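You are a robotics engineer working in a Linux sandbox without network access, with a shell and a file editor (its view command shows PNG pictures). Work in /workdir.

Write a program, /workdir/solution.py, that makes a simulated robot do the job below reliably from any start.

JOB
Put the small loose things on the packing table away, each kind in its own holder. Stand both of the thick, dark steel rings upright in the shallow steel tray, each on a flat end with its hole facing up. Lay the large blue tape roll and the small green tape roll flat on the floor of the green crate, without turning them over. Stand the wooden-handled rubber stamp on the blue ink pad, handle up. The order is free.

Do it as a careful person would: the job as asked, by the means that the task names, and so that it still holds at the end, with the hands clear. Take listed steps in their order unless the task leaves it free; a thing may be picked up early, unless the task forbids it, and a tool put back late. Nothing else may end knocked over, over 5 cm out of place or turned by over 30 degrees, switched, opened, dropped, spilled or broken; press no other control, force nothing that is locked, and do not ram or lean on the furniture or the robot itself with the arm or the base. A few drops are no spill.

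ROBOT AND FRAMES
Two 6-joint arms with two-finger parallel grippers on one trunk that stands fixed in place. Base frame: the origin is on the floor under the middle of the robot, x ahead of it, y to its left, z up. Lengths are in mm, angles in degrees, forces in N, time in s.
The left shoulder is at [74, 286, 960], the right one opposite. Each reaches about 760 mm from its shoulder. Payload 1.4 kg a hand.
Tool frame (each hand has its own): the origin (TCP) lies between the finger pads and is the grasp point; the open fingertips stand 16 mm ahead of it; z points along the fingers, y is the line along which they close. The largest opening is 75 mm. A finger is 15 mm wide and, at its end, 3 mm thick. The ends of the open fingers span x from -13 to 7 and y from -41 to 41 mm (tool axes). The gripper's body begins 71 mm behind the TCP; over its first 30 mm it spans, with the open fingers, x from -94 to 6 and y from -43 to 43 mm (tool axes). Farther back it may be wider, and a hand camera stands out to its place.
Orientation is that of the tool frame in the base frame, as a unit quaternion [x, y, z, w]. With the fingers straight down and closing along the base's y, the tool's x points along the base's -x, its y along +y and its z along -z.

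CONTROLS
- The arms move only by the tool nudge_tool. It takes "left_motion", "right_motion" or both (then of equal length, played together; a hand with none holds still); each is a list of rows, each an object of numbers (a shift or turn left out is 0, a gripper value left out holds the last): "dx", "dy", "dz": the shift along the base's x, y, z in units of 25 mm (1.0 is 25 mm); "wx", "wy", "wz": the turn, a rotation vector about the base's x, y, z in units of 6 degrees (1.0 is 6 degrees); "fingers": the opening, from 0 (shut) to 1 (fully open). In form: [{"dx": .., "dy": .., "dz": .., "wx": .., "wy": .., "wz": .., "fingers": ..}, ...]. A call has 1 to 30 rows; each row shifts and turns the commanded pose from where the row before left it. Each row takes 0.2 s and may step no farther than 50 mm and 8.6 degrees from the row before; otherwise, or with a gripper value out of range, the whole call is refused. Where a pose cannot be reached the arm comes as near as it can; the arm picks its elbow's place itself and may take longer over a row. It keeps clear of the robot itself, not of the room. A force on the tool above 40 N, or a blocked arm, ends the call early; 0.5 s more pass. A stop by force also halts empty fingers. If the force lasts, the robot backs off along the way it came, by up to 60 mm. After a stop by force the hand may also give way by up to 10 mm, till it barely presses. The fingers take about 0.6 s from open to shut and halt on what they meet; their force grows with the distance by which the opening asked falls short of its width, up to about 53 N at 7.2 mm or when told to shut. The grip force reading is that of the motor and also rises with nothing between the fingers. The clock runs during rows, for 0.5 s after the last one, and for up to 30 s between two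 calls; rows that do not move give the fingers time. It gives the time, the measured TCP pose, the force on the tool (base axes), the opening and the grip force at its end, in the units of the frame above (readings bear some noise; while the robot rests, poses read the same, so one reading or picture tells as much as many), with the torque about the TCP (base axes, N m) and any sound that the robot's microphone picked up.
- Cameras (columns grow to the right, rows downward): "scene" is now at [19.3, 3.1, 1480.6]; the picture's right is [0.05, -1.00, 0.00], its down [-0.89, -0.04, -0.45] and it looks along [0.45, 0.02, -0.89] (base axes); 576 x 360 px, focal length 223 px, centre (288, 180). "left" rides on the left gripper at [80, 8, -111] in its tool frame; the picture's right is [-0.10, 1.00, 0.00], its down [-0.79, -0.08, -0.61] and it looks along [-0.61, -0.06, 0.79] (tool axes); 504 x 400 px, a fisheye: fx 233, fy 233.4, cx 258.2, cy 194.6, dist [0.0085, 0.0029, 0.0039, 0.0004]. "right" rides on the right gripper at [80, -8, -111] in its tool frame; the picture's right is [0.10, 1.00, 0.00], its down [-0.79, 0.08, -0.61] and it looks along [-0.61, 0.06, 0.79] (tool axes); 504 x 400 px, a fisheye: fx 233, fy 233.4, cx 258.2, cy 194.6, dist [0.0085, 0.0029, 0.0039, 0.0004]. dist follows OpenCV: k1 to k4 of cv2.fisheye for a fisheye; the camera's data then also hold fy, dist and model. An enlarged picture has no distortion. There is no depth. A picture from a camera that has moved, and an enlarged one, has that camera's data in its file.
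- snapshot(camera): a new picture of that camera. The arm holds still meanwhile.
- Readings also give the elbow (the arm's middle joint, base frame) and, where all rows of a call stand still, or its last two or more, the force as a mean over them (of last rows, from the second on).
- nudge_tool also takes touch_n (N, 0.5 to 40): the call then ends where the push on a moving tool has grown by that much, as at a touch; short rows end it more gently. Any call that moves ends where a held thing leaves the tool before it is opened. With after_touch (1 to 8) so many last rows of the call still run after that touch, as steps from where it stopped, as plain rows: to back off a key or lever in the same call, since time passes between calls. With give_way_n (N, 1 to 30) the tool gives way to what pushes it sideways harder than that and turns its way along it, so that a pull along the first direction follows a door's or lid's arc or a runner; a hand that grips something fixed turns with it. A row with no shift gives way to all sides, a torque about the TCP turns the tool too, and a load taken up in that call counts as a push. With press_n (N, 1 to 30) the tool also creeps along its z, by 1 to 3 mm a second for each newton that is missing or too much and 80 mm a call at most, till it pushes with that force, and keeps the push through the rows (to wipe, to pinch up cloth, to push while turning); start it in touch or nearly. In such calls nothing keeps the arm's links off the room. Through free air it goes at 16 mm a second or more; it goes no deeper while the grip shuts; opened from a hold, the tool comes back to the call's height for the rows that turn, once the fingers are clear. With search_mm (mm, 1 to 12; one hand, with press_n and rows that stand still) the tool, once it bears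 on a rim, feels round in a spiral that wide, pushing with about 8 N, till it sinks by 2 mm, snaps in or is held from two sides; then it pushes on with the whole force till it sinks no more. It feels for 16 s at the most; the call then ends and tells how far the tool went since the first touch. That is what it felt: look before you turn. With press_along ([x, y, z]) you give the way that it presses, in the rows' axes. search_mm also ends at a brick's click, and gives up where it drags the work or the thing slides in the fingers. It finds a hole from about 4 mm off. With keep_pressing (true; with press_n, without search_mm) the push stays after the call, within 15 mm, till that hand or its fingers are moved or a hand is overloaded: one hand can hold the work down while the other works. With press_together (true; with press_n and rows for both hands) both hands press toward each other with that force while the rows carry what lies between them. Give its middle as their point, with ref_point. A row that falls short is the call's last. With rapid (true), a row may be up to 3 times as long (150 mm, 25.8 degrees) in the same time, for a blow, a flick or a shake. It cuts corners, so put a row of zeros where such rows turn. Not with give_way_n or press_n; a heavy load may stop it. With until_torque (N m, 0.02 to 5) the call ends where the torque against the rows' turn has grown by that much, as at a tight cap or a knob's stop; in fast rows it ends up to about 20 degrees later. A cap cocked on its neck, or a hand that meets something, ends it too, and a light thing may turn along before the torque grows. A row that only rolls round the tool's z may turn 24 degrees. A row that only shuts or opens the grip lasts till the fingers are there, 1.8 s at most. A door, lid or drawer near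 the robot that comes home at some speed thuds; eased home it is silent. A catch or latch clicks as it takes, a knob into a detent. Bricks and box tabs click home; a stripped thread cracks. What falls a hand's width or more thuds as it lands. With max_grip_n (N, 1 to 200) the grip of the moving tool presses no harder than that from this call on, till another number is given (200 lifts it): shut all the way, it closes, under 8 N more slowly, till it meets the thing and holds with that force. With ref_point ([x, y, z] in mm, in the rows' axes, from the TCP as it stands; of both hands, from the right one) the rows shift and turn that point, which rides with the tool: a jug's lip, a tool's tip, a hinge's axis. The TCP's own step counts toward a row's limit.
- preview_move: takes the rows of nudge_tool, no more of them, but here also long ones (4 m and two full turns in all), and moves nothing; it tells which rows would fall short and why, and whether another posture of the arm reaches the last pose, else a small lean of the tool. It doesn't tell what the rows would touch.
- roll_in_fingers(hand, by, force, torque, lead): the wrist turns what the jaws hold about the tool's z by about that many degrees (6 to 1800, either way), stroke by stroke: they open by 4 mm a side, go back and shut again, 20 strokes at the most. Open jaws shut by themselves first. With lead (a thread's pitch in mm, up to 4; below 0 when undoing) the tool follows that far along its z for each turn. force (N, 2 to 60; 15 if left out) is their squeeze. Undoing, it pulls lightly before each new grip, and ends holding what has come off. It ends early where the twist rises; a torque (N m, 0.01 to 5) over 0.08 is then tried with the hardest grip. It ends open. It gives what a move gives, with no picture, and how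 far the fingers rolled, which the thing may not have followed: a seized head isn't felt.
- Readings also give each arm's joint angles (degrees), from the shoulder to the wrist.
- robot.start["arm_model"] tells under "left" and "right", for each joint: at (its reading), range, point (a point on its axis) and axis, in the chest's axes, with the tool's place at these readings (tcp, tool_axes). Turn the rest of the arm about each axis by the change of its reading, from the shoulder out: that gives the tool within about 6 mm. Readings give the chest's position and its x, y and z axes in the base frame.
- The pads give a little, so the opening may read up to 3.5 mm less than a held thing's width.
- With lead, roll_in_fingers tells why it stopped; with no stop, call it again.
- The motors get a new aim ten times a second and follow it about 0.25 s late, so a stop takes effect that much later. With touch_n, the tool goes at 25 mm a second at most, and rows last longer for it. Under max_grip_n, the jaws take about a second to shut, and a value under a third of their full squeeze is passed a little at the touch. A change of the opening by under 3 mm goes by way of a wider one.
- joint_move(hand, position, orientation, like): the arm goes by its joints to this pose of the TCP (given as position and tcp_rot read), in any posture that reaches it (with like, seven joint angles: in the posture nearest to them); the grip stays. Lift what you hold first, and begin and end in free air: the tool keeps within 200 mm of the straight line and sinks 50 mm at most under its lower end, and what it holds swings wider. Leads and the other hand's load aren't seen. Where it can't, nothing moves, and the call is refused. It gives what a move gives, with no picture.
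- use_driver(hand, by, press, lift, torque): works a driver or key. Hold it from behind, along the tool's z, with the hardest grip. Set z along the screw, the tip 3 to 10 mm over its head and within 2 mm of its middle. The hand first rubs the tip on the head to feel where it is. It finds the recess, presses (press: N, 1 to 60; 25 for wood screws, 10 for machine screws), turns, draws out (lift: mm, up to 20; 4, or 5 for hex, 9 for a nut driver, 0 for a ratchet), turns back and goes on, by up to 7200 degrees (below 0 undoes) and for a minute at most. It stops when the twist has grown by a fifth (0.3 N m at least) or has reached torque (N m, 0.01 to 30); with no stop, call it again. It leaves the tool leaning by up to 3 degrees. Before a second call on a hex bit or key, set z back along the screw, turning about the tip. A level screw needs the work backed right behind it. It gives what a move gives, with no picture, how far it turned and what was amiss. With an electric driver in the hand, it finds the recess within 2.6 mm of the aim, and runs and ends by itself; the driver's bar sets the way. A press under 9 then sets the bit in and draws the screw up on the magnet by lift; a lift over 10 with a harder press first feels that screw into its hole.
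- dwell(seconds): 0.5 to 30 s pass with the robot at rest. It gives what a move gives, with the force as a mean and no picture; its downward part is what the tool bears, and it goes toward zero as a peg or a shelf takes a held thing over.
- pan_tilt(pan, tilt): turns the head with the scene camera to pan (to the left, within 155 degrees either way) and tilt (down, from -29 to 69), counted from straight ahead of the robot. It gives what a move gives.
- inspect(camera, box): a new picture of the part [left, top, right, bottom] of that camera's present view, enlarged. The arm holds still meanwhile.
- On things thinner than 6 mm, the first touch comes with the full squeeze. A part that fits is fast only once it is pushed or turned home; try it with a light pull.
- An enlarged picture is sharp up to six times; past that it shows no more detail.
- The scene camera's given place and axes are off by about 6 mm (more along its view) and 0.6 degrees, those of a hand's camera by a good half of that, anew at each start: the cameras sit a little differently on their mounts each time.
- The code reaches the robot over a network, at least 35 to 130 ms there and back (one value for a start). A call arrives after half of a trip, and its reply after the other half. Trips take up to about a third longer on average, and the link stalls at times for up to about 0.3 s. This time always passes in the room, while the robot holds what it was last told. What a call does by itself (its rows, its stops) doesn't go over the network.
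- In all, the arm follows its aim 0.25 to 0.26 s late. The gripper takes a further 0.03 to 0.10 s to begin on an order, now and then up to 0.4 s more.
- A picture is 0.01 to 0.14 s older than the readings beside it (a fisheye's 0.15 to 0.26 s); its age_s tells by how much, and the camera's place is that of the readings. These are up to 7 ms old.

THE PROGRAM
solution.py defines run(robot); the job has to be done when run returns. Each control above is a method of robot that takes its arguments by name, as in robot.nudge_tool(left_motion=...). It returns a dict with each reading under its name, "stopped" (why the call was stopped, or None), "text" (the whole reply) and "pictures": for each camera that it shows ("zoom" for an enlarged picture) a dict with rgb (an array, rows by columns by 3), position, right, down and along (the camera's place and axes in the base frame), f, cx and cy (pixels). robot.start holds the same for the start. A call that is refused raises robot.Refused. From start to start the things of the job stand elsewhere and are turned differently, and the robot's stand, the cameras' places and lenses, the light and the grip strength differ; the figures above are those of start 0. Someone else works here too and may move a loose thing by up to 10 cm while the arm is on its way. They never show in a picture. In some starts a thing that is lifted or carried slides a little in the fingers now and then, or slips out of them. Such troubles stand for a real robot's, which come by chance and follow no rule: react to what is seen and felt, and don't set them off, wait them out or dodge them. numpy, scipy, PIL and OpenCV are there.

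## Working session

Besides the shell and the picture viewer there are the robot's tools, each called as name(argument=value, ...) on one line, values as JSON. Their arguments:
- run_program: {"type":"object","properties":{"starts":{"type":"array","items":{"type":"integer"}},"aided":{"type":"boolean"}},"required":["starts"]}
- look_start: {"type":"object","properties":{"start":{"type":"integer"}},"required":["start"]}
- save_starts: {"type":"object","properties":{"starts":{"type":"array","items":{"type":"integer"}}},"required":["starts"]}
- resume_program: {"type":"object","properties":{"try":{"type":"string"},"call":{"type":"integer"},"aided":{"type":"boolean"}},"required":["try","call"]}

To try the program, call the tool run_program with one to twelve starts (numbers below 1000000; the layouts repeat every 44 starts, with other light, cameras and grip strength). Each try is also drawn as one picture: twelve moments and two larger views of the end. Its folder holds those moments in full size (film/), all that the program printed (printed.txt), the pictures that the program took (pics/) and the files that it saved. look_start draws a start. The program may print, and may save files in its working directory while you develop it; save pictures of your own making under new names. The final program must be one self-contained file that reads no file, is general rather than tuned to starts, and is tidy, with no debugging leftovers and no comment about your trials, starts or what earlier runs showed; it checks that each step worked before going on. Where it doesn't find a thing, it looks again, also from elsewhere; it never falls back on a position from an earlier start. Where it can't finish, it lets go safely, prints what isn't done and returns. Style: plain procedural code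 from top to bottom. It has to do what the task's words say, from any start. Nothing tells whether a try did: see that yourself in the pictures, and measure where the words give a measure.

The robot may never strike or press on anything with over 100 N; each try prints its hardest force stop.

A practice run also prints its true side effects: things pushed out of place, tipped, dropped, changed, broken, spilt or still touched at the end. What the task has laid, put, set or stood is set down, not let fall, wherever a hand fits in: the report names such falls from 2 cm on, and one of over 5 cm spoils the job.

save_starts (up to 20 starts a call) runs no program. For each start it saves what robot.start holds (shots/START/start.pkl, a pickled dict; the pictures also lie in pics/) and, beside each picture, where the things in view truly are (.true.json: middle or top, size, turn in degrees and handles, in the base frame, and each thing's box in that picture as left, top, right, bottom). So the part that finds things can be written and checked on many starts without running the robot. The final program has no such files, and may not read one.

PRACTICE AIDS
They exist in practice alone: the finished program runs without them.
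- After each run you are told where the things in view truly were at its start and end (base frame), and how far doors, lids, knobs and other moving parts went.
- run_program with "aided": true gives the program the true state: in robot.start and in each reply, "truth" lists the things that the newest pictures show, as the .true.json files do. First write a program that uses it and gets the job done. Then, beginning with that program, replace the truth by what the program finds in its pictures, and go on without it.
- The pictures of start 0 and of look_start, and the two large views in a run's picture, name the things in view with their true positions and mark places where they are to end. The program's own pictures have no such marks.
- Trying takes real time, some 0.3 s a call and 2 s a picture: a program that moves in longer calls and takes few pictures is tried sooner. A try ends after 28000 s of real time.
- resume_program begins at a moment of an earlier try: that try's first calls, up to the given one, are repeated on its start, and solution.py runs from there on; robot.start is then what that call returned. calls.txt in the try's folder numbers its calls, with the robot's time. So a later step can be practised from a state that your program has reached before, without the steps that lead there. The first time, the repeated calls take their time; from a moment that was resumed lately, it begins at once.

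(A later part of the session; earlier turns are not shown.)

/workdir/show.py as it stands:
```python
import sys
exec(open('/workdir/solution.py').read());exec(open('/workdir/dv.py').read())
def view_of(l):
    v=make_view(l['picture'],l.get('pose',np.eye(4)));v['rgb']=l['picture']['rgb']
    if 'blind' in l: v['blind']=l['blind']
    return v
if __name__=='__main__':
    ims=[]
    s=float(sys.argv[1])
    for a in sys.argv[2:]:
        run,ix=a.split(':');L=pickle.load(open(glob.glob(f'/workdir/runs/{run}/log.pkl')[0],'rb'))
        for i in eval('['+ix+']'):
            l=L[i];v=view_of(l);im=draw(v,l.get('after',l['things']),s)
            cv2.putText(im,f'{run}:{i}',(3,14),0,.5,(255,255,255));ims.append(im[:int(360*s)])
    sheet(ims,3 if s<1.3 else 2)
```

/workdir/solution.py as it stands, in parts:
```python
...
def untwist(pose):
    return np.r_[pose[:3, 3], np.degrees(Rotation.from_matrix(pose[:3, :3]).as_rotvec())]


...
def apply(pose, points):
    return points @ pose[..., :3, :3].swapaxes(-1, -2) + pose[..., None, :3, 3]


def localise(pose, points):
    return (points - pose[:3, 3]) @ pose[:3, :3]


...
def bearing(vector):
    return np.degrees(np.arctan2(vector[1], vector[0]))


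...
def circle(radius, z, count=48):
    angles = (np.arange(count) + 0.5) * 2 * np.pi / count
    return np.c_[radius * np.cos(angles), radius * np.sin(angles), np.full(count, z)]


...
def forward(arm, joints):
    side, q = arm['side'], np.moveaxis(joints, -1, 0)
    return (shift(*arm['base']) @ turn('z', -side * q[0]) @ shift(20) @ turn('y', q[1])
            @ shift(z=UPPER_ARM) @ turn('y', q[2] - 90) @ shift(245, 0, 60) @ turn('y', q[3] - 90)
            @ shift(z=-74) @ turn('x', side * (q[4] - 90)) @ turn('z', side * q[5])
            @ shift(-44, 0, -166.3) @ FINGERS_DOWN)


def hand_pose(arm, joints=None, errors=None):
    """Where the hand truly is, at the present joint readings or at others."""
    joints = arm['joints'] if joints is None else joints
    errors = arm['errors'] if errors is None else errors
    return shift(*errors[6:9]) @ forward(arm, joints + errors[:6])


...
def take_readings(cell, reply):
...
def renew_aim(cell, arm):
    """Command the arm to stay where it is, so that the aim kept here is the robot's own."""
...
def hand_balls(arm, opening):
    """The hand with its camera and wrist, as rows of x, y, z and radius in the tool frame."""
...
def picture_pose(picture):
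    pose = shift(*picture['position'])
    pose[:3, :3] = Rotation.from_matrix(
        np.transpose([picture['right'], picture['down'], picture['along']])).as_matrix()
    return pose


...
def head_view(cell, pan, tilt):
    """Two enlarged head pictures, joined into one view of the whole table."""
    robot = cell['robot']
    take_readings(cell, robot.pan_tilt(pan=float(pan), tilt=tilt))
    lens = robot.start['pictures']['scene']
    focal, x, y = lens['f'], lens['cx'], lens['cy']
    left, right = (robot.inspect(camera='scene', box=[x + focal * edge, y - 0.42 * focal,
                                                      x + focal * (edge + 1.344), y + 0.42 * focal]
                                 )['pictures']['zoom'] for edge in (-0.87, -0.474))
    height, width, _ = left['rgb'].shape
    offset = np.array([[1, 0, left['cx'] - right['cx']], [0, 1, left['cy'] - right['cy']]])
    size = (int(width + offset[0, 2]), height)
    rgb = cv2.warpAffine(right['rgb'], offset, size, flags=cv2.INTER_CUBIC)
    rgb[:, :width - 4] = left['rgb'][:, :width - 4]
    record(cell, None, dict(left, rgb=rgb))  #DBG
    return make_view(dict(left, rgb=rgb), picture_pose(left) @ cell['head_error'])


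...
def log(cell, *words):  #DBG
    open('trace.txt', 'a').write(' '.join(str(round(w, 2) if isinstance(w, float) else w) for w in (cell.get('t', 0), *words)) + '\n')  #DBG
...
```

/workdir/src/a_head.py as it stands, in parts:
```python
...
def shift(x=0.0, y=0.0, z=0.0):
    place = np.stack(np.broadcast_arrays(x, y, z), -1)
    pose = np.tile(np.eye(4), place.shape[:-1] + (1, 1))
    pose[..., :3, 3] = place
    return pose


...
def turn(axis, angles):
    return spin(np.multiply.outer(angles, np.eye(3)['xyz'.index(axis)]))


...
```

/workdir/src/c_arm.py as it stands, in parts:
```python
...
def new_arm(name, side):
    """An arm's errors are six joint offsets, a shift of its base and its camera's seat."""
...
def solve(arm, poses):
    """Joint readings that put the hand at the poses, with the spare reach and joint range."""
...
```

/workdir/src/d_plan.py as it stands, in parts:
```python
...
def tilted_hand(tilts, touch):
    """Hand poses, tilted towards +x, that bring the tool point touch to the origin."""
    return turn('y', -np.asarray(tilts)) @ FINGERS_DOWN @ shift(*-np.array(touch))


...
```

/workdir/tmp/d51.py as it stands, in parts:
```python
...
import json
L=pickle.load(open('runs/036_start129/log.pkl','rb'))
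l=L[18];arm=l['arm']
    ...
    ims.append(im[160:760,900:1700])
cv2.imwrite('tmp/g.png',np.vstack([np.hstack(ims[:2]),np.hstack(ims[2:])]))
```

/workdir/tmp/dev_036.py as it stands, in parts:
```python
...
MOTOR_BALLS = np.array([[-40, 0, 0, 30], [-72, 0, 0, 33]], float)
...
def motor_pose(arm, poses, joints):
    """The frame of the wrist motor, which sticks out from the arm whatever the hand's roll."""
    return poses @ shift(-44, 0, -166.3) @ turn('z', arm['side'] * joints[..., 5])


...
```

resume_program(try="036_start129", call=146)

```text
start 129: the program ran to its end; ended at 297 s after 95 calls; force stops 0; side effects: none; picture: runs/040_start129/film.png
truly, at the start (base frame, mm): steel bush middle [582.0, 13.0, 765.0], turned -60.0 degrees; steel tray top [782.0, 127.0, 753.0], turned 22.0 degrees; steel bush middle [448.0, 37.0, 765.0], turned -25.0 degrees; masking tape middle [305.0, 190.0, 762.0], turned -65.0 degrees; insulating tape middle [350.0, 432.0, 759.0], turned -54.0 degrees; rubber stamp middle [257.0, 458.0, 789.0], turned 94.0 degrees; ink pad top [307.0, 604.0, 764.0], turned 25.0 degrees; ink pad middle [292.0, 637.0, 758.0], turned 25.0 degrees
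truly, at the end (base frame, mm): steel bush middle [422.0, 147.0, 765.0], turned -43.0 degrees; steel tray top [764.0, 130.0, 753.0], turned 22.0 degrees; steel bush middle [448.0, 37.0, 765.0], turned -25.0 degrees; masking tape middle [305.0, 190.0, 762.0], turned -65.0 degrees; rubber stamp middle [309.0, 605.0, 803.0], turned 25.0 degrees; ink pad top [307.0, 604.0, 764.0], turned 25.0 degrees; steel tray middle [764.0, 130.0, 762.0], turned 22.0 degrees; bright green crate middle [673.0, 421.0, 815.0], turned -61.0 degrees
.3  16.7] [ 5.5 -1.1  0.8]
start 1 [ 16.   76.7  22.9  22.7 109.3  16.7] [ 4.6 -0.8  0.8]
start 2 [ 16.   76.7  22.9  22.7 109.3  16.7] [ 4.8 -0.9  0.4]
[16, 67, 33, 23, 109, 16] 0 [ 16.   66.5  33.9  21.7 109.   16. ] [-11.    3.4  -2.5]
[16, 67, 33, 23, 109, 16] 0.5 [ 15.9  65.8  34.4  22.1 108.9  16. ] [-14.7   5.3  -2.3]
[16, 67, 33, 23, 109, 16] 1 [ 15.9  65.8  33.9  22.1 108.9  16. ] [-13.9   4.5  -2.1]
[16, 67, 33, 23, 109, 16] 2 [ 15.9  65.8  33.9  22.1 108.9  16. ] [-13.3   3.3  -2. ]
[16, 57, 43, 30, 109, 16] 0 [ 15.9  56.8  45.6  27.1 108.9  15.9] [ 4.3 -0.9 -1.8]
[16, 57, 43, 30, 109, 16] 0.5 [ 15.9  57.1  43.6  29.4 108.9  15.9] [-3.7  1.6 -2.1]
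[16, 57, 43, 30, 109, 16] 1 [ 15.9  57.1  43.6  29.3 108.9  15.9] [ 1.1  1.  -0.1]
[16, 57, 43, 30, 109, 16] 2 [ 15.9  57.1  43.6  29.3 108.9  15.9] [ 0.3  0.4 -1.5]
[16, 47, 58, 40, 109, 16] 0 [ 15.9  47.5  58.1  40.  109.   15.8] [ 4.1 -2.4 -0.7]
[16, 47, 58, 40, 109, 16] 0.5 [ 15.9  47.5  58.1  40.  109.   15.8] [ 0.3  0.3 -1.7]
[16, 47, 58, 40, 109, 16] 1 [ 15.9  47.5  58.1  40.  109.   15.8] [-0.7 -0.2 -1.2]
[16, 47, 58, 40, 109, 16] 2 [ 15.9  47.5  58.1  40.  109.   15.8] [-0.2 -1.  -1.8]
[16, 32, 78, 50, 109, 16] 0 [ 15.8  32.3  78.4  48.6 109.   15.6] [ 9.  -1.5  0.7]
[16, 32, 78, 50, 109, 16] 0.5 [ 15.7  32.3  78.4  48.8 109.   15.7] [ 4.6 -0.5  1.8]
[16, 32, 78, 50, 109, 16] 1 [ 15.8  32.3  78.4  48.8 109.   15.7] [ 4.8 -1.   0.3]
[16, 32, 78, 50, 109, 16] 2 [ 15.8  32.3  78.4  48.8 109.   15.7] [ 4.4 -0.9  0.3]
[16, 47, 58, 40, 109, 16] 0 [ 15.9  45.9  58.9  40.6 109.   16.1] [-6.4  2.4 -0.7]
[16, 47, 58, 40, 109, 16] 0.5 [ 15.9  45.9  58.9  40.6 109.   16.1] [-5.2  1.4 -0.4]
[16, 47, 58, 40, 109, 16] 1 [ 15.9  45.9  58.9  40.5 109.   16.1] [-4.   1.6 -0.5]
[16, 47, 58, 40, 109, 16] 2 [ 15.9  45.9  58.8  40.5 109.   16.1] [-4.5  1.2 -1.5]
[16, 57, 43, 30, 109, 16] 0 [ 16.1  56.3  42.3  30.7 109.   16.1] [ 8.9 -2.6  3.2]
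[16, 57, 43, 30, 109, 16] 0.5 [ 16.   56.3  42.6  30.1 109.   16. ] [ 4.4 -0.8  2. ]
[16, 57, 43, 30, 109, 16] 1 [ 16.   56.3  42.6  30.1 109.   16. ] [ 2.3 -1.2  1.9]
[16, 57, 43, 30, 109, 16] 2 [ 16.   56.3  42.6  30.1 109.   16. ] [3.4 0.1 1.4]
[16, 67, 33, 23, 109, 16] 0 [ 16.   65.7  33.3  23.  109.   16.2] [ 3.7 -0.9  1.8]
[16, 67, 33, 23, 109, 16] 0.5 [ 16.   65.7  33.7  23.  109.   16.2] [ 3.9 -2.   3.1]
[16, 67, 33, 23, 109, 16] 1 [ 16.   65.7  33.7  23.  109.   16.2] [ 3.9 -1.7  1.4]
[16, 67, 33, 23, 109, 16] 2 [ 16.   65.7  33.7  23.  109.   16.2] [ 3.9 -1.8  1.6]
```

```bash
cd /workdir && cp tmp/dev_036.py solution.py && cat > tmp/d52.py <<'E'
exec(open('show.py').read().split("if __name__")[0])
L=pickle.load(open('runs/036_start129/log.pkl','rb'))
l=L[18];arm=l['arm']
O=pickle.load(open('runs/040_start129/out.pkl','rb'))
ims=[]
for tag,w,j,d,h in O:
    rgb=d['rgb'][...,::-1]
    pose=picture_pose(d)@l['head_error']
    s=2;im=cv2.resize(rgb,None,fx=s,fy=s,interpolation=cv2.INTER_CUBIC)
    im=np.clip(im*1.6,0,255).astype(np.uint8)
    def px(p):
        q=localise(pose,p);return ((q[:,:2]/q[:,2:]*d['f']+[d['cx'],d['cy']])*s).astype(int)
    H=hand_pose(arm,j)
    P=px(apply(H,hand_balls(arm,32)[:,:3]))
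    for p in P: cv2.circle(im,tuple(p.tolist()),1,(0,0,255),-1)
    c=P[-1]
    cr=im[max(0,c[1]-170):c[1]+70,c[0]-100:c[0]+100];cr=np.pad(cr,((240-len(cr),0),(0,0),(0,0)))
    cv2.putText(cr,f'{j[1]:.0f} {j[2]:.0f} +{w}',(3,234),0,.5,(255,255,255));ims.append(cr)
cv2.imwrite('tmp/g.png',np.hstack([np.vstack(ims[k:k+4]) for k in range(0,32,4)]))
E
OMP_NUM_THREADS=1 python3 tmp/d52.py
```

```text
(no output)
```

View /workdir/tmp/g.png

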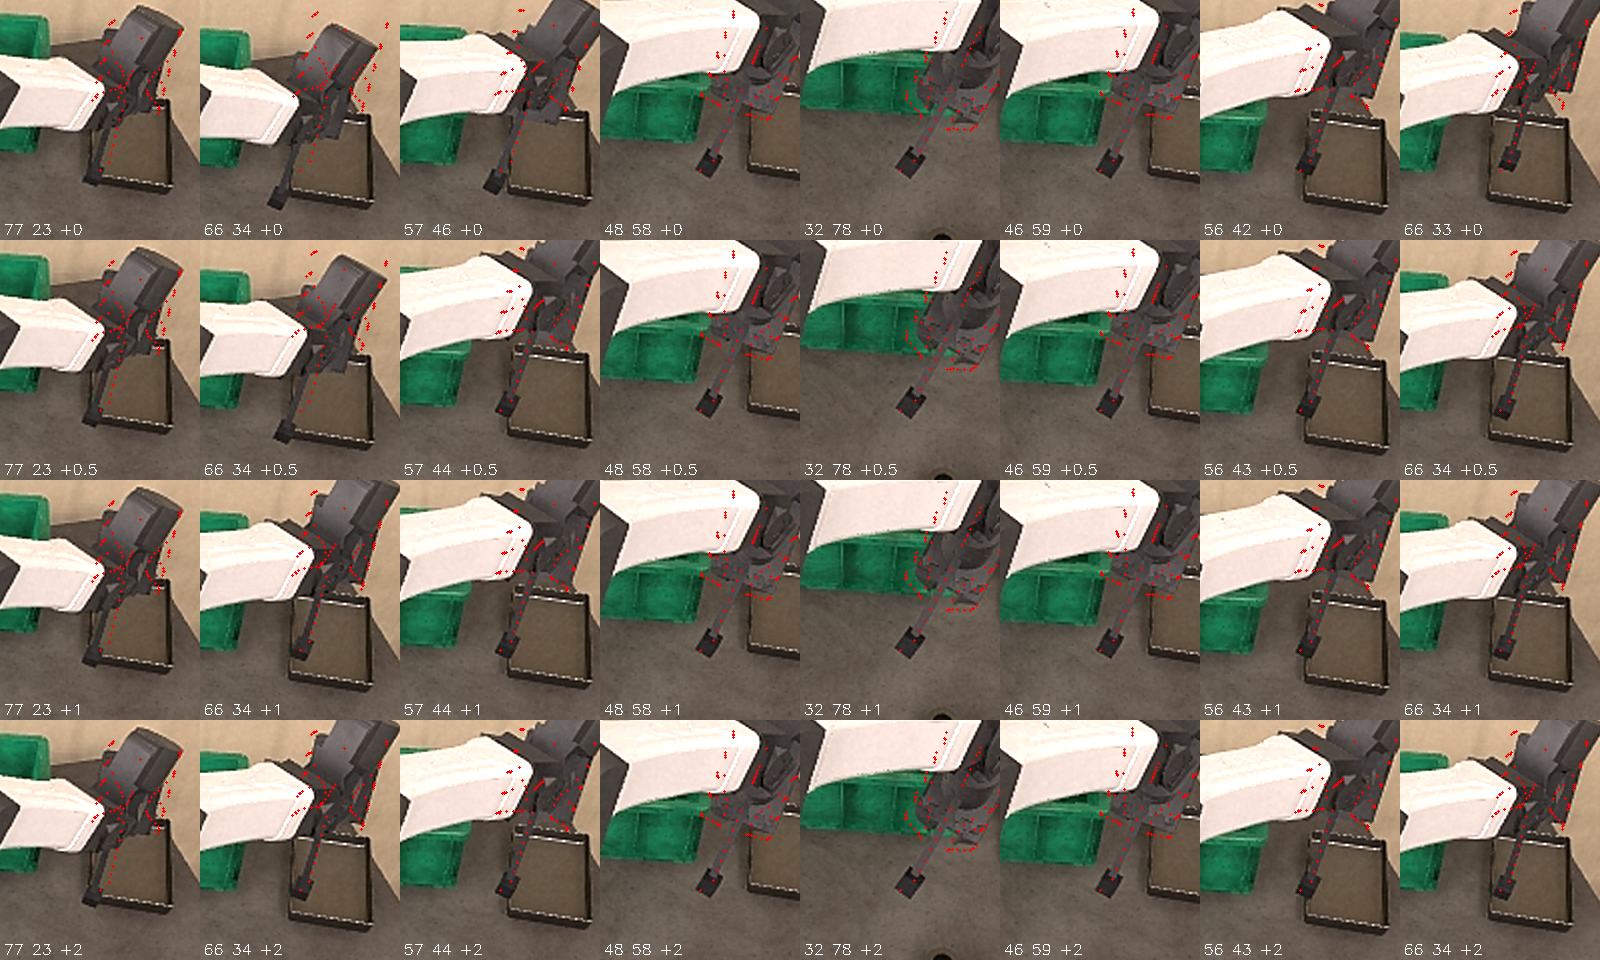

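```bash
cd /workdir && cat > tmp/d47.py <<'E'
import sys
exec(open('show.py').read().split("if __name__")[0])
lay,errs=pickle.load(open('tmp/layerr.pkl','rb'))
L=pickle.load(open('runs/036_start129/log.pkl','rb'))
tray={'pose':shift(782,127,750)@turn('z',22)}
E=[L[14]['arm']['errors'],L[17]['arm']['errors'],L[24]['arm']['errors']]
def spare(P):
    out=[]
    for e in E:
        a=new_arm('left',1);a['errors']=e;out.append(solve(a,P)[1])
    return np.array(out),solve(a,P)[0]
a=new_arm('left',1)
for tilt in (45,50,55,58):
  for h in (11,15):
    x=-96+(25-h)/np.tan(np.radians(90-tilt))+5
    for yaw in (0,-10,-20,-30):
        P=tray['pose']@shift(x,63,h)@turn('z',yaw)@tilted_hand(tilt,(7,0,14))
        b=hand_balls(a,32);z=(apply(P,b[:,:3])[:,2]-b[:,3])[b[:,2]<-50].min()-750
        print(tilt,h,round(x),yaw,'cam gap',round(z),*spare(P))
print('hook')
for tilt in (40,45,50,55):
  for h in (8,12):
    P=tray['pose']@shift(-96,61,h)@turn('z',-35)@shift(12+(25-h)/np.tan(np.radians(90-tilt)))@tilted_hand(tilt,(7,0,14))
    b=hand_balls(a,32);z=(apply(P,b[:,:3])[:,2]-b[:,3])[b[:,2]<-50].min()-750
    print(tilt,h,round(z),*spare(P))
E
OMP_NUM_THREADS=1 python3 tmp/d47.py; OMP_NUM_THREADS=1 python3 show.py 1 036_start129:16,17,18,22,23,24
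```

```text
45 11 -77 0 cam gap 33 [-17.  -21.  -25.1] [ 17.1  87.3  15.3  45.3 115.3  29.4]
45 11 -77 -10 cam gap 33 [ -4.2  -8.3 -12.4] [ 15.9  87.5  15.3  41.3 108.1  20. ]
45 11 -77 -20 cam gap 33 [ 4.3  0.2 -4. ] [ 14.4  87.7  15.3  38.8 100.4  11.2]
45 11 -77 -30 cam gap 33 [8.5 4.3 0.1] [12.9 86.6 17.7 36.3 92.3  2.9]
45 15 -81 0 cam gap 37 [-14.2 -18.3 -22.3] [ 17.4  86.8  15.3  45.9 115.5  29.6]
45 15 -81 -10 cam gap 37 [-1.3 -5.4 -9.5] [ 16.1  87.1  15.3  41.9 108.3  20.2]
45 15 -81 -20 cam gap 37 [ 7.3  3.1 -1. ] [ 14.7  87.3  15.3  39.3 100.5  11.4]
45 15 -81 -30 cam gap 37 [11.5  7.4  3.2] [13.1 81.1 28.  31.5 92.5  3.1]
50 11 -74 0 cam gap 19 [ -3.3  -7.4 -11.4] [ 17.8  88.5  15.3  39.4 118.2  27.7]
50 11 -74 -10 cam gap 19 [10.8  6.8  2.7] [ 16.3  83.2  26.9  29.1 110.2  18.6]
50 11 -74 -20 cam gap 19 [20.2 16.1 12. ] [ 14.7  77.1  40.   19.7 101.6  10.3]
50 11 -74 -30 cam gap 19 [24.8 20.7 16.5] [12.9 75.1 44.3 16.3 92.6  2.6]
50 15 -79 0 cam gap 23 [ 0.1 -4.  -8. ] [ 18.1  88.1  15.3  40.  118.4  27.9]
50 15 -79 -10 cam gap 23 [14.4 10.3  6.2] [ 16.6  79.7  33.1  26.5 110.4  18.8]
50 15 -79 -20 cam gap 23 [23.9 19.8 15.6] [ 15.   74.9  43.5  18.4 101.8  10.5]
50 15 -79 -30 cam gap 23 [28.6 24.5 20.3] [13.2 73.1 47.5 15.1 92.8  2.8]
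55 11 -71 0 cam gap 5 [8.7 4.7 0.7] [ 18.4  87.2  21.2  29.8 120.9  25.5]
55 11 -71 -10 cam gap 5 [24.  20.  15.9] [ 16.8  76.6  43.8  13.8 112.1  16.9]
55 11 -71 -20 cam gap 5 [34.1 30.  25.9] [ 14.9  73.1  51.7   7.  102.6   9.3]
55 11 -71 -30 cam gap 5 [39.  34.9 30.7] [12.8 71.6 55.   4.  92.8  2.2]
55 15 -77 0 cam gap 9 [12.9  8.9  4.9] [ 18.8  81.9  31.   25.5 121.2  25.8]
55 15 -77 -10 cam gap 9 [28.4 24.3 20.3] [ 17.1  74.4  47.5  12.5 112.4  17.2]
55 15 -77 -20 cam gap 9 [38.7 34.6 30.4] [ 15.2  71.1  54.8   5.9 102.9   9.5]
55 15 -77 -30 cam gap 9 [43.7 39.6 35.4] [13.2 69.7 58.   3.  93.1  2.4]
58 11 -69 0 cam gap -3 [15. 11.  7.] [ 18.7  81.9  34.2  19.1 122.5  24. ]
58 11 -69 -10 cam gap -3 [30.8 26.8 22.7] [ 17.   75.   49.4   6.7 113.1  15.8]
58 11 -69 -20 cam gap -3 [41.2 37.2 33. ] [ 14.9  71.9  56.5   0.3 103.2   8.6]
58 11 -69 -30 cam gap -3 [46.3 42.2 38. ] [12.7 70.6 59.5 -2.5 92.9  1.9]
58 15 -75 0 cam gap 1 [19.7 15.8 11.8] [ 19.2  78.7  39.8  16.9 122.8  24.3]
58 15 -75 -10 cam gap 1 [35.8 31.8 27.7] [ 17.4  72.8  53.    5.5 113.5  16. ]
58 15 -75 -20 cam gap 1 [46.4 42.4 38.2] [ 15.3  69.9  59.6  -0.8 103.5   8.8]
58 15 -75 -30 cam gap 1 [51.6 47.6 43.4] [13.1 68.6 62.6 -3.6 93.2  2.1]
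hook
40 8 43 [-22.7 -26.8 -31. ] [13.3 87.  15.3 43.2 89.  -0.3]
40 12 47 [-19.5 -23.7 -27.9] [13.3 86.6 15.3 43.7 89.  -0.3]
45 8 30 [ -5.6  -9.7 -13.9] [13.3 88.2 15.3 37.1 89.1 -0.3]
45 12 34 [ -1.7  -5.9 -10.1] [13.4 87.8 15.3 37.5 89.1 -0.3]
50 8 16 [9.6 5.5 1.3] [13.4 85.7 23.4 26.5 89.1 -0.3]
50 12 20 [14.4 10.2  6. ] [13.4 80.6 32.8 22.1 89.1 -0.3]
55 8 2 [22.5 18.4 14.2] [13.4 78.2 42.2 10.2 89.2 -0.4]
55 12 6 [28.3 24.2 20. ] [13.4 75.3 47.2  8.  89.2 -0.4]
```

View /workdir/tmp/g.png

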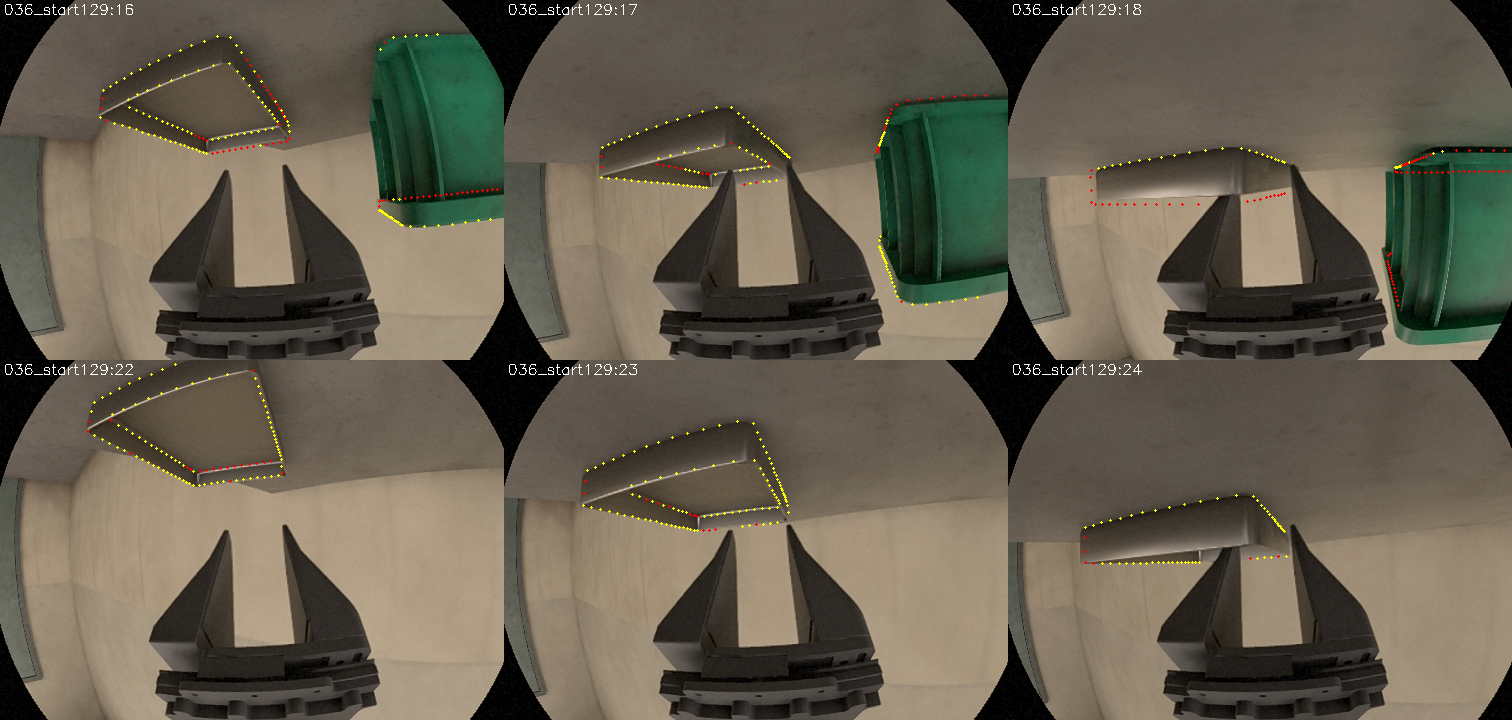

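```bash
cd /workdir && grep -h "robot's body" runs/0[23]*/trace.txt | sed 's/.*short by//' | cut -c1-100 | head -20; grep -l "robot's body" runs/0[23]*/trace.txt; python3 - <<'E'
import re,glob,numpy as np
R=[];E=[]
for f in sum([glob.glob(f'runs/{a}*/trace.txt') for a in ('029','030','031')],[]):
    if f.endswith('start41/trace.txt'): continue
    for l in open(f):
        if ' GRASP ' in l or ' pressed ' in l:
            m=re.search(r'array\(\[(.*?)\]\), np.float64\((.*?)\)',l)
            j=[float(x) for x in m[1].split(',')];R.append((float(m[2]),j[2],l.split()[1],f.split('/')[1]))
R.sort();print(len(R));print([(round(a),b,c[0],d[9:]) for a,b,c,d in R[:25]]);print([(round(a),b,c[0],d[9:]) for a,b,c,d in R[-12:]])
E
python3 - <<'E'
src=open('/workdir/tmp/dev_036.py').read()
src+='''
def run(robot):
    cell={'robot':robot,'arms':[new_arm('left',1),new_arm('right',-1)],'things':[],'moves':[],'log':[]}
    arm=cell['arms'][0]
    take_readings(cell,robot.start)
    renew_aim(cell,arm)
    rng=np.random.default_rng(0);out=[]
    while len(out)<420:
        p=shift(rng.uniform(130,340),rng.uniform(-60,620),rng.uniform(765,900))
        b=bearing(p[:3,3]-arm['base'])
        P=p@turn('z',b+rng.uniform(-100,100))@tilted_hand(rng.uniform(-15,35),(0,0,0))
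        j,reach,play=solve(arm,P)
        if play<2 or reach<10: continue
        rows=[];poses=[forward(arm,arm['aim']),shift(z=1000-P[2,3])@P,P]
        if solve(arm,poses[1])[2]<1: continue
        for before,after in zip(poses,poses[1:]):
            row=np.r_[(after-before)[:3,3]/25,untwist(after@np.linalg.inv(before))[3:]/6]
            rows.append(dict(zip(('dx','dy','dz','wx','wy','wz'),row.tolist())))
        try: t=robot.preview_move(left_motion=rows)['text']
        except robot.Refused as e: t='REF '+str(e)
        out.append((P,j,t))
    pickle.dump(out,open('out.pkl','wb'))
'''
open('/workdir/solution.py','w').write(src)
E
```

```text
 6.0 mm and 0.0 degrees)"] [-50.1   8.4 137.5  37.5  73.8  99.6] [-50.3  15.4 140.8  27.7  73.8  99.
 5.0 mm and 0.0 degrees)"] [-50.2   8.5 137.5  36.9  73.9  99.6] [-50.4  17.  142.1  25.   73.5  99.
 12.0 mm and 0.0 degrees)"] [-50.2   8.5 137.5  36.9  73.9  99.5] [-50.5  17.  142.1  25.   73.4  99
 11.0 mm and 0.0 degrees)"] [-50.2   8.5 137.5  36.9  73.9  99.5] [-50.6  17.  142.1  25.   73.3  99
 12.0 mm and 0.0 degrees)"] [-50.2   8.5 137.5  36.9  73.9  99.5] [-50.6  17.  142.1  25.   73.2  99
 10.0 mm and 0.0 degrees)"] [-50.3   8.4 137.7  37.7  73.6  99.7] [-50.1  15.9 140.   27.9  73.6  99
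 10.0 mm and 0.0 degrees)"] [-50.4   9.5 137.1  36.8  73.6  99.6] [-49.9  16.8 141.8  24.9  73.9  99
 4.0 mm and 0.0 degrees)"] [-50.5  11.1 138.6  32.9  73.7  99.6] [-49.8  16.8 142.2  24.9  73.7  99.
 12.0 mm and 1.0 degrees)"] [-50.4  11.1 138.6  32.9  73.7  99.6] [-49.6  16.8 142.2  24.9  73.7  99
 12.0 mm and 1.0 degrees)"] [-50.4  11.1 138.6  32.9  73.7  99.6] [-49.4  16.8 142.2  24.9  73.7  99
 8.0 mm and 0.0 degrees)"] [-47.    9.4 137.6  36.8  78.6 102.3] [-46.7  14.7 139.9  29.3  78.7 102.
 9.0 mm and 0.0 degrees)"] [-47.   10.3 138.1  34.6  78.6 102.4] [-46.8  16.2 140.8  27.2  79.1 103.
 5.0 mm and 0.0 degrees)"] [-46.9  11.7 139.3  31.6  78.7 102.4] [-46.7  16.2 141.   27.2  78.9 103.
 9.0 mm and 1.0 degrees)"] [-46.9  11.7 139.3  31.6  78.7 102.4] [-46.8  16.2 141.   27.2  79.  103.
 8.0 mm and 1.0 degrees)"] [-46.9  11.7 139.3  31.6  78.7 102.4] [-46.8  16.2 141.   27.2  79.  103.
 5.0 mm and 1.0 degrees)"] [-46.9  11.7 139.3  31.6  78.7 102.4] [-46.8  21.9 142.4  20.1  78.8 103.
 10.0 mm and 0.0 degrees)"] [-50.    8.3 138.   37.5  73.7  99.9] [-50.1  15.7 141.2  26.9  73.7  99
 10.0 mm and 0.0 degrees)"] [-50.1   8.4 138.   37.5  73.7  99.9] [-50.4  16.9 142.2  24.8  73.7  99
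 12.0 mm and 0.0 degrees)"] [-50.1   8.4 138.   37.5  73.7  99.9] [-50.4  16.9 142.2  24.8  73.7  99
 12.0 mm and 0.0 degrees)"] [-50.1   8.4 138.   37.5  73.7  99.9] [-50.4  16.9 142.2  24.8  73.7  99
runs/036_start41/trace.txt
runs/036_start85/trace.txt
326
[(5, 30.8, 'p', '766906'), (8, 33.9, 'p', '49714'), (9, 34.5, 'p', '521170'), (10, 36.2, 'p', '440968'), (12, 38.4, 'p', '91189'), (13, 40.0, 'p', '394830'), (14, 40.3, 'p', '16919'), (15, 40.8, 'p', '470097'), (15, 41.5, 'p', '361663'), (15, 41.8, 'p', '91189'), (15, 40.9, 'p', '257774'), (16, 41.8, 'p', '257774'), (17, 43.2, 'p', '524172'), (17, 43.7, 'p', '700460'), (17, 42.8, 'p', '788844'), (18, 43.7, 'p', '416649'), (18, 43.6, 'p', '405124'), (19, 42.6, 'p', '806624'), (19, 44.6, 'p', '788844'), (19, 44.5, 'p', '470097'), (19, 44.3, 'G', '521170'), (20, 44.5, 'G', '806624'), (20, 45.4, 'p', '684059'), (20, 45.5, 'p', '806624'), (21, 45.2, 'G', '49714')]
[(297, 143.3, 'G', '667689'), (297, 143.6, 'G', '700460'), (297, 144.2, 'G', '361663'), (299, 143.3, 'G', '490521'), (299, 143.8, 'G', '91189'), (301, 144.2, 'G', '725201'), (301, 143.8, 'G', '847246'), (301, 144.3, 'G', '16919'), (302, 142.4, 'G', '806624'), (302, 144.1, 'G', '470097'), (303, 144.5, 'G', '837417'), (305, 144.6, 'G', '416649')]
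```

run_program(starts=[41])

```text
start 41: the program ran to its end; ended at 54 s after 421 calls; force stops 0; side effects: none; picture: runs/041_start41/film.png
truly, at the start (base frame, mm): steel bush middle [582.0, 13.0, 765.0], turned -60.0 degrees; steel tray top [782.0, 127.0, 753.0], turned 22.0 degrees; steel bush middle [448.0, 37.0, 765.0], turned -25.0 degrees; masking tape middle [305.0, 190.0, 762.0], turned -65.0 degrees; insulating tape middle [350.0, 432.0, 759.0], turned -54.0 degrees; rubber stamp middle [257.0, 458.0, 789.0], turned 94.0 degrees; ink pad top [307.0, 604.0, 764.0], turned 25.0 degrees; ink pad middle [292.0, 637.0, 758.0], turned 25.0 degrees
truly, at the end (base frame, mm): steel bush middle [582.0, 13.0, 765.0], turned -60.0 degrees; steel tray top [782.0, 127.0, 753.0], turned 22.0 degrees; steel bush middle [448.0, 37.0, 765.0], turned -25.0 degrees; masking tape middle [305.0, 190.0, 762.0], turned -65.0 degrees; insulating tape middle [350.0, 432.0, 759.0], turned -54.0 degrees; rubber stamp middle [257.0, 458.0, 789.0], turned 94.0 degrees; ink pad top [307.0, 604.0, 764.0], turned 25.0 degrees; ink pad middle [292.0, 637.0, 758.0], turned 25.0 degrees
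```

```bash
cd /workdir && cp tmp/final_candidate.py solution.py && python3 - <<'E'
import pickle,collections,re
O=pickle.load(open('runs/041_start41/out.pkl','rb'))
c=collections.Counter(re.sub(r'[-\d.]+','#',t)[:200] for _,_,t in O)
for k,v in c.most_common(8): print(v,k)
E
```

```text
348 every row is in reach
39 left hand would fall short: row # (row #: the arm would meet the robot's body; short by # mm and # degrees; no clear posture reaches the last pose from here)
31 left hand would fall short: row # (row #: the arm would meet the robot's body; short by # mm and # degrees; no clear posture reaches the last pose from here; it does with the tool turned by [#, #, #] 
2 left hand would fall short: row # (row #: the arm would meet the robot's body; short by # mm and # degrees; another posture of the arm reaches the last pose)
```

```bash
cd /workdir && cat > tmp/d53.py <<'E'
exec(open('tmp/dev_036.py').read())
O=pickle.load(open('runs/041_start41/out.pkl','rb'))
arm=new_arm('left',1)
P=np.array([o[0] for o in O]);J=np.array([o[1] for o in O]);bad=np.array(['body' in o[2] for o in O])
b=hand_balls(arm,75)
pts=np.concatenate([apply(P,b[:,:3]),apply(motor_pose(arm,P,J),MOTOR_BALLS[:,:3])],1);r=np.r_[b[:,3],MOTOR_BALLS[:,3]]
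res=[]
for X in range(90,230,10):
  for Y in range(330,460,10):
    for z0 in (700,820,850,880):
      for z1 in (880,900,920,940):
        if z1<=z0: continue
        d=np.stack([pts[...,0]-X,abs(pts[...,1])-Y,np.maximum(pts[...,2]-z1,z0-pts[...,2])],-1)
        g=(np.linalg.norm(np.maximum(d,0),axis=-1)+np.minimum(d.max(-1),0)-r).min(1)
        for m in (0,10,20,30):
            res.append((((g<m)&~bad).sum()+((g>=m)&bad).sum(),X,Y,z0,z1,m))
res.sort();print(res[:10])
_,X,Y,z0,z1,m=res[0]
d=np.stack([pts[...,0]-X,abs(pts[...,1])-Y,np.maximum(pts[...,2]-z1,z0-pts[...,2])],-1)
G=(np.linalg.norm(np.maximum(d,0),axis=-1)+np.minimum(d.max(-1),0)-r);g=G.min(1)
for i in np.where((g<m)!=bad)[0]: print(bad[i],g[i].round(),P[i,:3,3],J[i],pts[i,G[i].argmin()],G[i].argmin(),O[i][2][60:130])
print(len(b))
E
OMP_NUM_THREADS=1 python3 tmp/d53.py
```

```text
[(np.int64(32), 160, 330, 700, 880, 0), (np.int64(32), 160, 330, 820, 880, 0), (np.int64(32), 160, 330, 850, 880, 0), (np.int64(32), 160, 340, 700, 880, 0), (np.int64(32), 160, 340, 820, 880, 0), (np.int64(32), 160, 340, 850, 880, 0), (np.int64(32), 160, 360, 700, 880, 0), (np.int64(32), 160, 360, 820, 880, 0), (np.int64(32), 160, 360, 850, 880, 0), (np.int64(32), 160, 370, 700, 880, 0)]
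False -8.0 [274.6 204.5 783.2] [ 22.2  10.4 142.7  18.5  97.6  42. ] [165.9 173.9 887.3] 78 
False -6.0 [195.2 270.4 885.1] [ -1.8 -26.8 146.3  59.7  92.8  72.6] [154.4 275.2 870.7] 1 
False -3.0 [138.5  71.9 892.6] [ 62.2  -7.9 132.   48.8  63.2 -74.6] [111.5 102.1 876.9] 22 
True 43.0 [210.4 324.7 898.1] [-13.8 -45.1 152.   47.2  81.5 -16.9] [200.4 282.9 894.9] 24  the robot's body; short by 54.0 mm and 0.0 degrees; no clear posture 
True 3.0 [208.7 261.8 794.2] [ 21.9   5.3 148.   30.3  91.4 -21.3] [162.8 217.7 850.6] 36  the robot's body; short by 12.0 mm and 0.0 degrees; another posture o
False -22.0 [154.6 108.2 873.9] [ 61.4 -26.5 151.2  26.9  84.2 -10.7] [115.9  96.1 858.2] 22 
True 64.0 [187.6 454.  823.8] [-57.6  -4.4 146.1  38.2  96.4  89.3] [164.  393.6 878.6] 15  the robot's body; short by 51.0 mm and 0.0 degrees; no clear posture 
False -5.0 [287.  259.5 809. ] [ 17.6  -3.3 151.2  15.4 111.9  51.1] [172.  184.9 878. ] 78 
False -6.0 [250.9 228.7 799.1] [ 22.3  -1.2 150.3  23.8 105.8  65.6] [156.7 149.6 890.9] 78 
False -13.0 [134.2 100.7 882.5] [ 61.2 -26.9 149.5  31.6  71.  -33.9] [ 94.1 106.1 866.9] 22 
False -12.0 [157.3 116.3 882.5] [ 64.6  -9.2 134.8  46.7  85.  -32.6] [117.7 126.3 867.5] 22 
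False -18.0 [137.2  30.6 877.4] [ 82.4  -8.4 139.2  24.  113.7  40.3] [114.6  -3.1 861.9] 22 
True 63.0 [263.6 512.  803.7] [-45.4   5.3 147.1  -2.6  92.5   4.4] [167.3 409.6 865.4] 78  the robot's body; short by 5.0 mm and 0.0 degrees; no clear posture r
False -19.0 [175.2  32.6 872.2] [ 73.4  12.2 116.   51.   88.2 -63. ] [141.1  56.1 858.5] 21 
True 21.0 [185.8 389.1 867.6] [-50.6 -25.2 149.9  53.1  61.6 -85.4] [174.1 345.3 876.2] 23  the robot's body; short by 10.0 mm and 0.0 degrees; no clear posture 
True 25.0 [198.7 343.7 792.5] [-15.4   3.9 149.8  29.   90.3  -6. ] [114.3 339.  920.6] 78  the robot's body; short by 106.0 mm and 0.0 degrees; another posture 
False -11.0 [247.4 -43.2 812.1] [ 67.6  34.2  99.4  46.4  89.5 -92. ] [137.6 -16.2 868.8] 32 
False -4.0 [232.8  55.5 797.1] [ 54.8  16.8 130.   19.3  95.8  22. ] [136.6 126.4 893.4] 78 
True 51.0 [188.7 403.  802.4] [-53.6   0.1 150.5  31.2  87.5  53.3] [204.3 320.8 931. ] 78  the robot's body; short by 72.0 mm and 0.0 degrees; no clear posture 
True 77.0 [155.3 471.1 795.8] [-59.9  -0.9 151.1  23.8  77.8 -63.4] [155.3 407.4 854.5] 35  the robot's body; short by 82.0 mm and 0.0 degrees; no clear posture 
True 30.0 [209.6 168.6 892. ] [ 46.5 -30.8 148.6  36.3 102.1  23.4] [182.7 130.1 899.3] 26  the robot's body; short by 19.0 mm and 0.0 degrees; no clear posture 
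False -18.0 [150.7 -33.4 877.6] [ 75.   17.8 106.8  43.2  87.4 -12. ] [110.1 -31.5 862.4] 22 
False -8.0 [204.7  89.  862.8] [ 67.   12.  120.7  51.7  95.6 -52.1] [151.6  87.6 871.5] 25 
True 44.0 [228.  327.2 840.9] [ -9.4 -17.7 151.6  33.   91.9   8.1] [114.7 300.3 940.8] 78  the robot's body; short by 77.0 mm and 0.0 degrees; no clear posture 
True 9.0 [191.  271.4 895.7] [ 14.6 -22.6 141.4  57.6  89.4  -9.3] [169.  236.9 881.3] 22  the robot's body; short by 28.0 mm and 0.0 degrees; no clear posture 
False -1.0 [218.7 184.  817.2] [ 38.3   0.1 143.9  29.9  88.2 -16.2] [159.4 157.9 872.1] 36 
True 53.0 [198.7 456.6 836.4] [-40.8  -4.5 142.7  41.7  84.5 -90.1] [191.7 367.4 898.8] 33  the robot's body; short by 29.0 mm and 0.0 degrees; no clear posture 
False -20.0 [133.   33.3 875.3] [ 90.7  11.3 120.2  52.5 102.3 -71.9] [116.8  70.7 859.9] 21 
False -8.0 [193.9 -40.4 884.5] [ 70.   23.5  97.1  51.9  83.4 -41. ] [152.4 -35.1 872.2] 21 
True 21.0 [206.4 282.5 860.1] [  8.5 -19.  147.6  44.9  88.8 -10.3] [180.8 237.9 883.2] 28  the robot's body; short by 56.0 mm and 0.0 degrees; no clear posture 
False -16.0 [175.3  56.1 880.1] [ 60.7  -6.9 134.9  31.4  75.  -34.6] [135.2  62.1 864.5] 22 
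False -9.0 [257.7  87.8 821.7] [ 54.5   9.4 133.5  26.1 116.4  66.3] [121.5  62.3 887.7] 78 
79
```

```bash
cd /workdir && cat > tmp/d53.py <<'E'
exec(open('tmp/dev_036.py').read())
import matplotlib; matplotlib.use('Agg'); import matplotlib.pyplot as plt
O=pickle.load(open('runs/041_start41/out.pkl','rb'))
arm=new_arm('left',1)
P=np.array([o[0] for o in O]);J=np.array([o[1] for o in O]);bad=np.array(['body' in o[2] for o in O])
b=hand_balls(arm,75)
cam=apply(P,b[-1:,:3])[:,0];wr=apply(P,np.array([[-44,0,-166.3]]))[:,0];body=apply(P,np.array([[-44,0,-90]]))[:,0];mot=apply(motor_pose(arm,P,J),MOTOR_BALLS[1:,:3])[:,0]
f,a=plt.subplots(2,3,figsize=(16,11));a=a.ravel()
for x,(n,q) in zip(a,(('cam',cam),('wrist',wr),('body',body),('motor',mot))):
    x.scatter(q[:,0],q[:,1],c=np.where(bad,'r','g'),s=12);x.set_title(n);x.axis('equal')
a[4].scatter(J[:,0],J[:,2],c=np.where(bad,'r','g'),s=12);a[4].set_title('swing/elbow')
a[5].scatter(np.hypot(wr[:,0]-60,wr[:,1]-300),wr[:,2],c=np.where(bad,'r','g'),s=12)
plt.tight_layout();plt.savefig('tmp/g.png')
E
OMP_NUM_THREADS=1 python3 tmp/d53.py
```

```text
Traceback (most recent call last):
  File "/workdir/tmp/d53.py", line 2, in <module>
    import matplotlib; matplotlib.use('Agg'); import matplotlib.pyplot as plt
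    ^^^^^^^^^^^^^^^^^
ModuleNotFoundError: No module named 'matplotlib'
```

View /workdir/tmp/g.png

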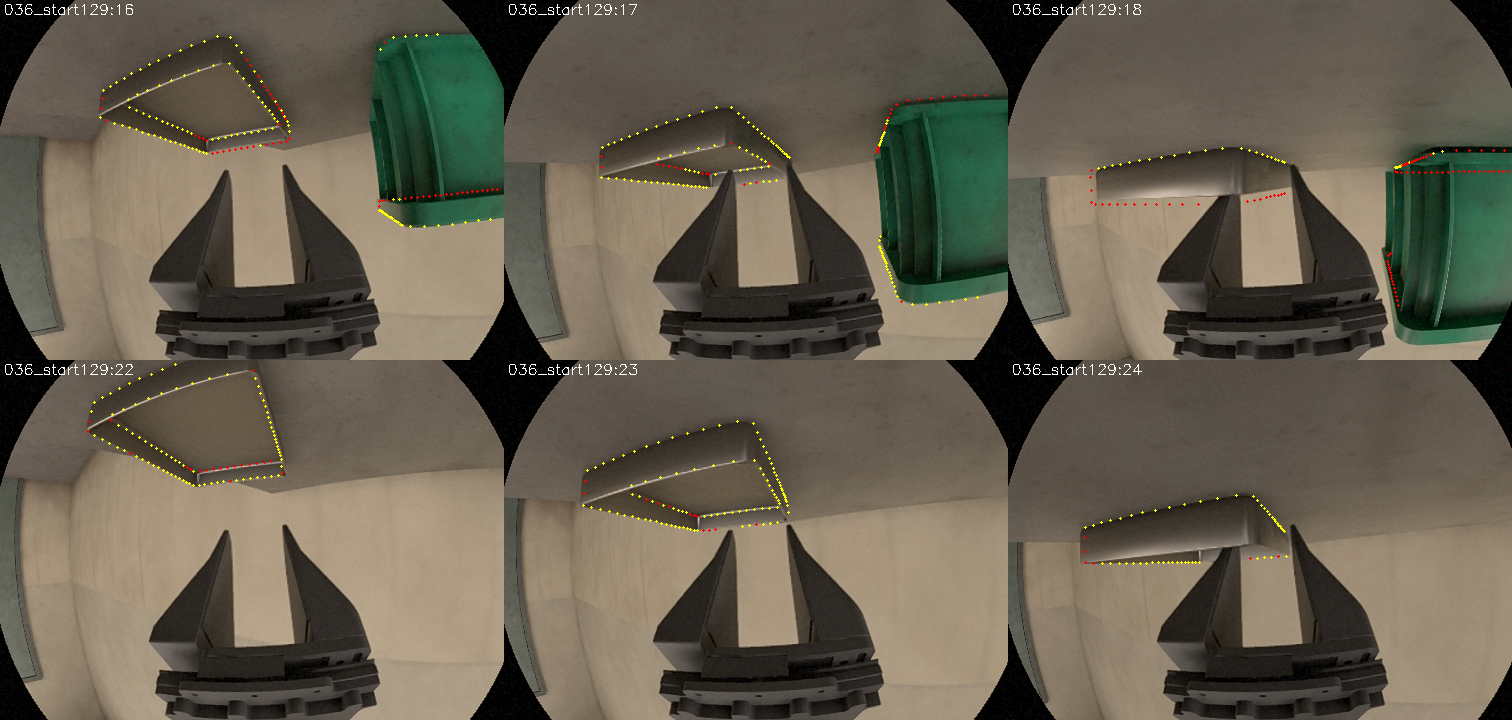

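```bash
cd /workdir && cat > tmp/d53.py <<'E'
exec(open('tmp/dev_036.py').read())
O=pickle.load(open('runs/041_start41/out.pkl','rb'))
arm=new_arm('left',1)
P=np.array([o[0] for o in O]);J=np.array([o[1] for o in O]);bad=np.array(['body' in o[2] for o in O])
b=hand_balls(arm,75)
cam=apply(P,b[-1:,:3])[:,0];wr=apply(P,np.array([[-44,0,-166.3]]))[:,0];body=apply(P,np.array([[-44,0,-90]]))[:,0];mot=apply(motor_pose(arm,P,J),MOTOR_BALLS[1:,:3])[:,0]
ims=[]
for n,q in (('cam',cam),('wrist',wr),('body',body),('motor',mot)):
    im=np.full((640,380,3),255,np.uint8)
    for x in range(0,400,50): cv2.line(im,(x,0),(x,640),(220,)*3)
    for y in range(0,640,50): cv2.line(im,(0,y),(380,y),(220,)*3)
    for p,k in zip(q,bad): cv2.circle(im,(int(p[0]),int(p[1])),3,(0,0,255) if k else (0,160,0),-1)
    cv2.putText(im,n,(5,15),0,.5,0);ims.append(im)
cv2.imwrite('tmp/g.png',np.hstack(ims))
E
OMP_NUM_THREADS=1 python3 tmp/d53.py
```

```text
(no output)
```

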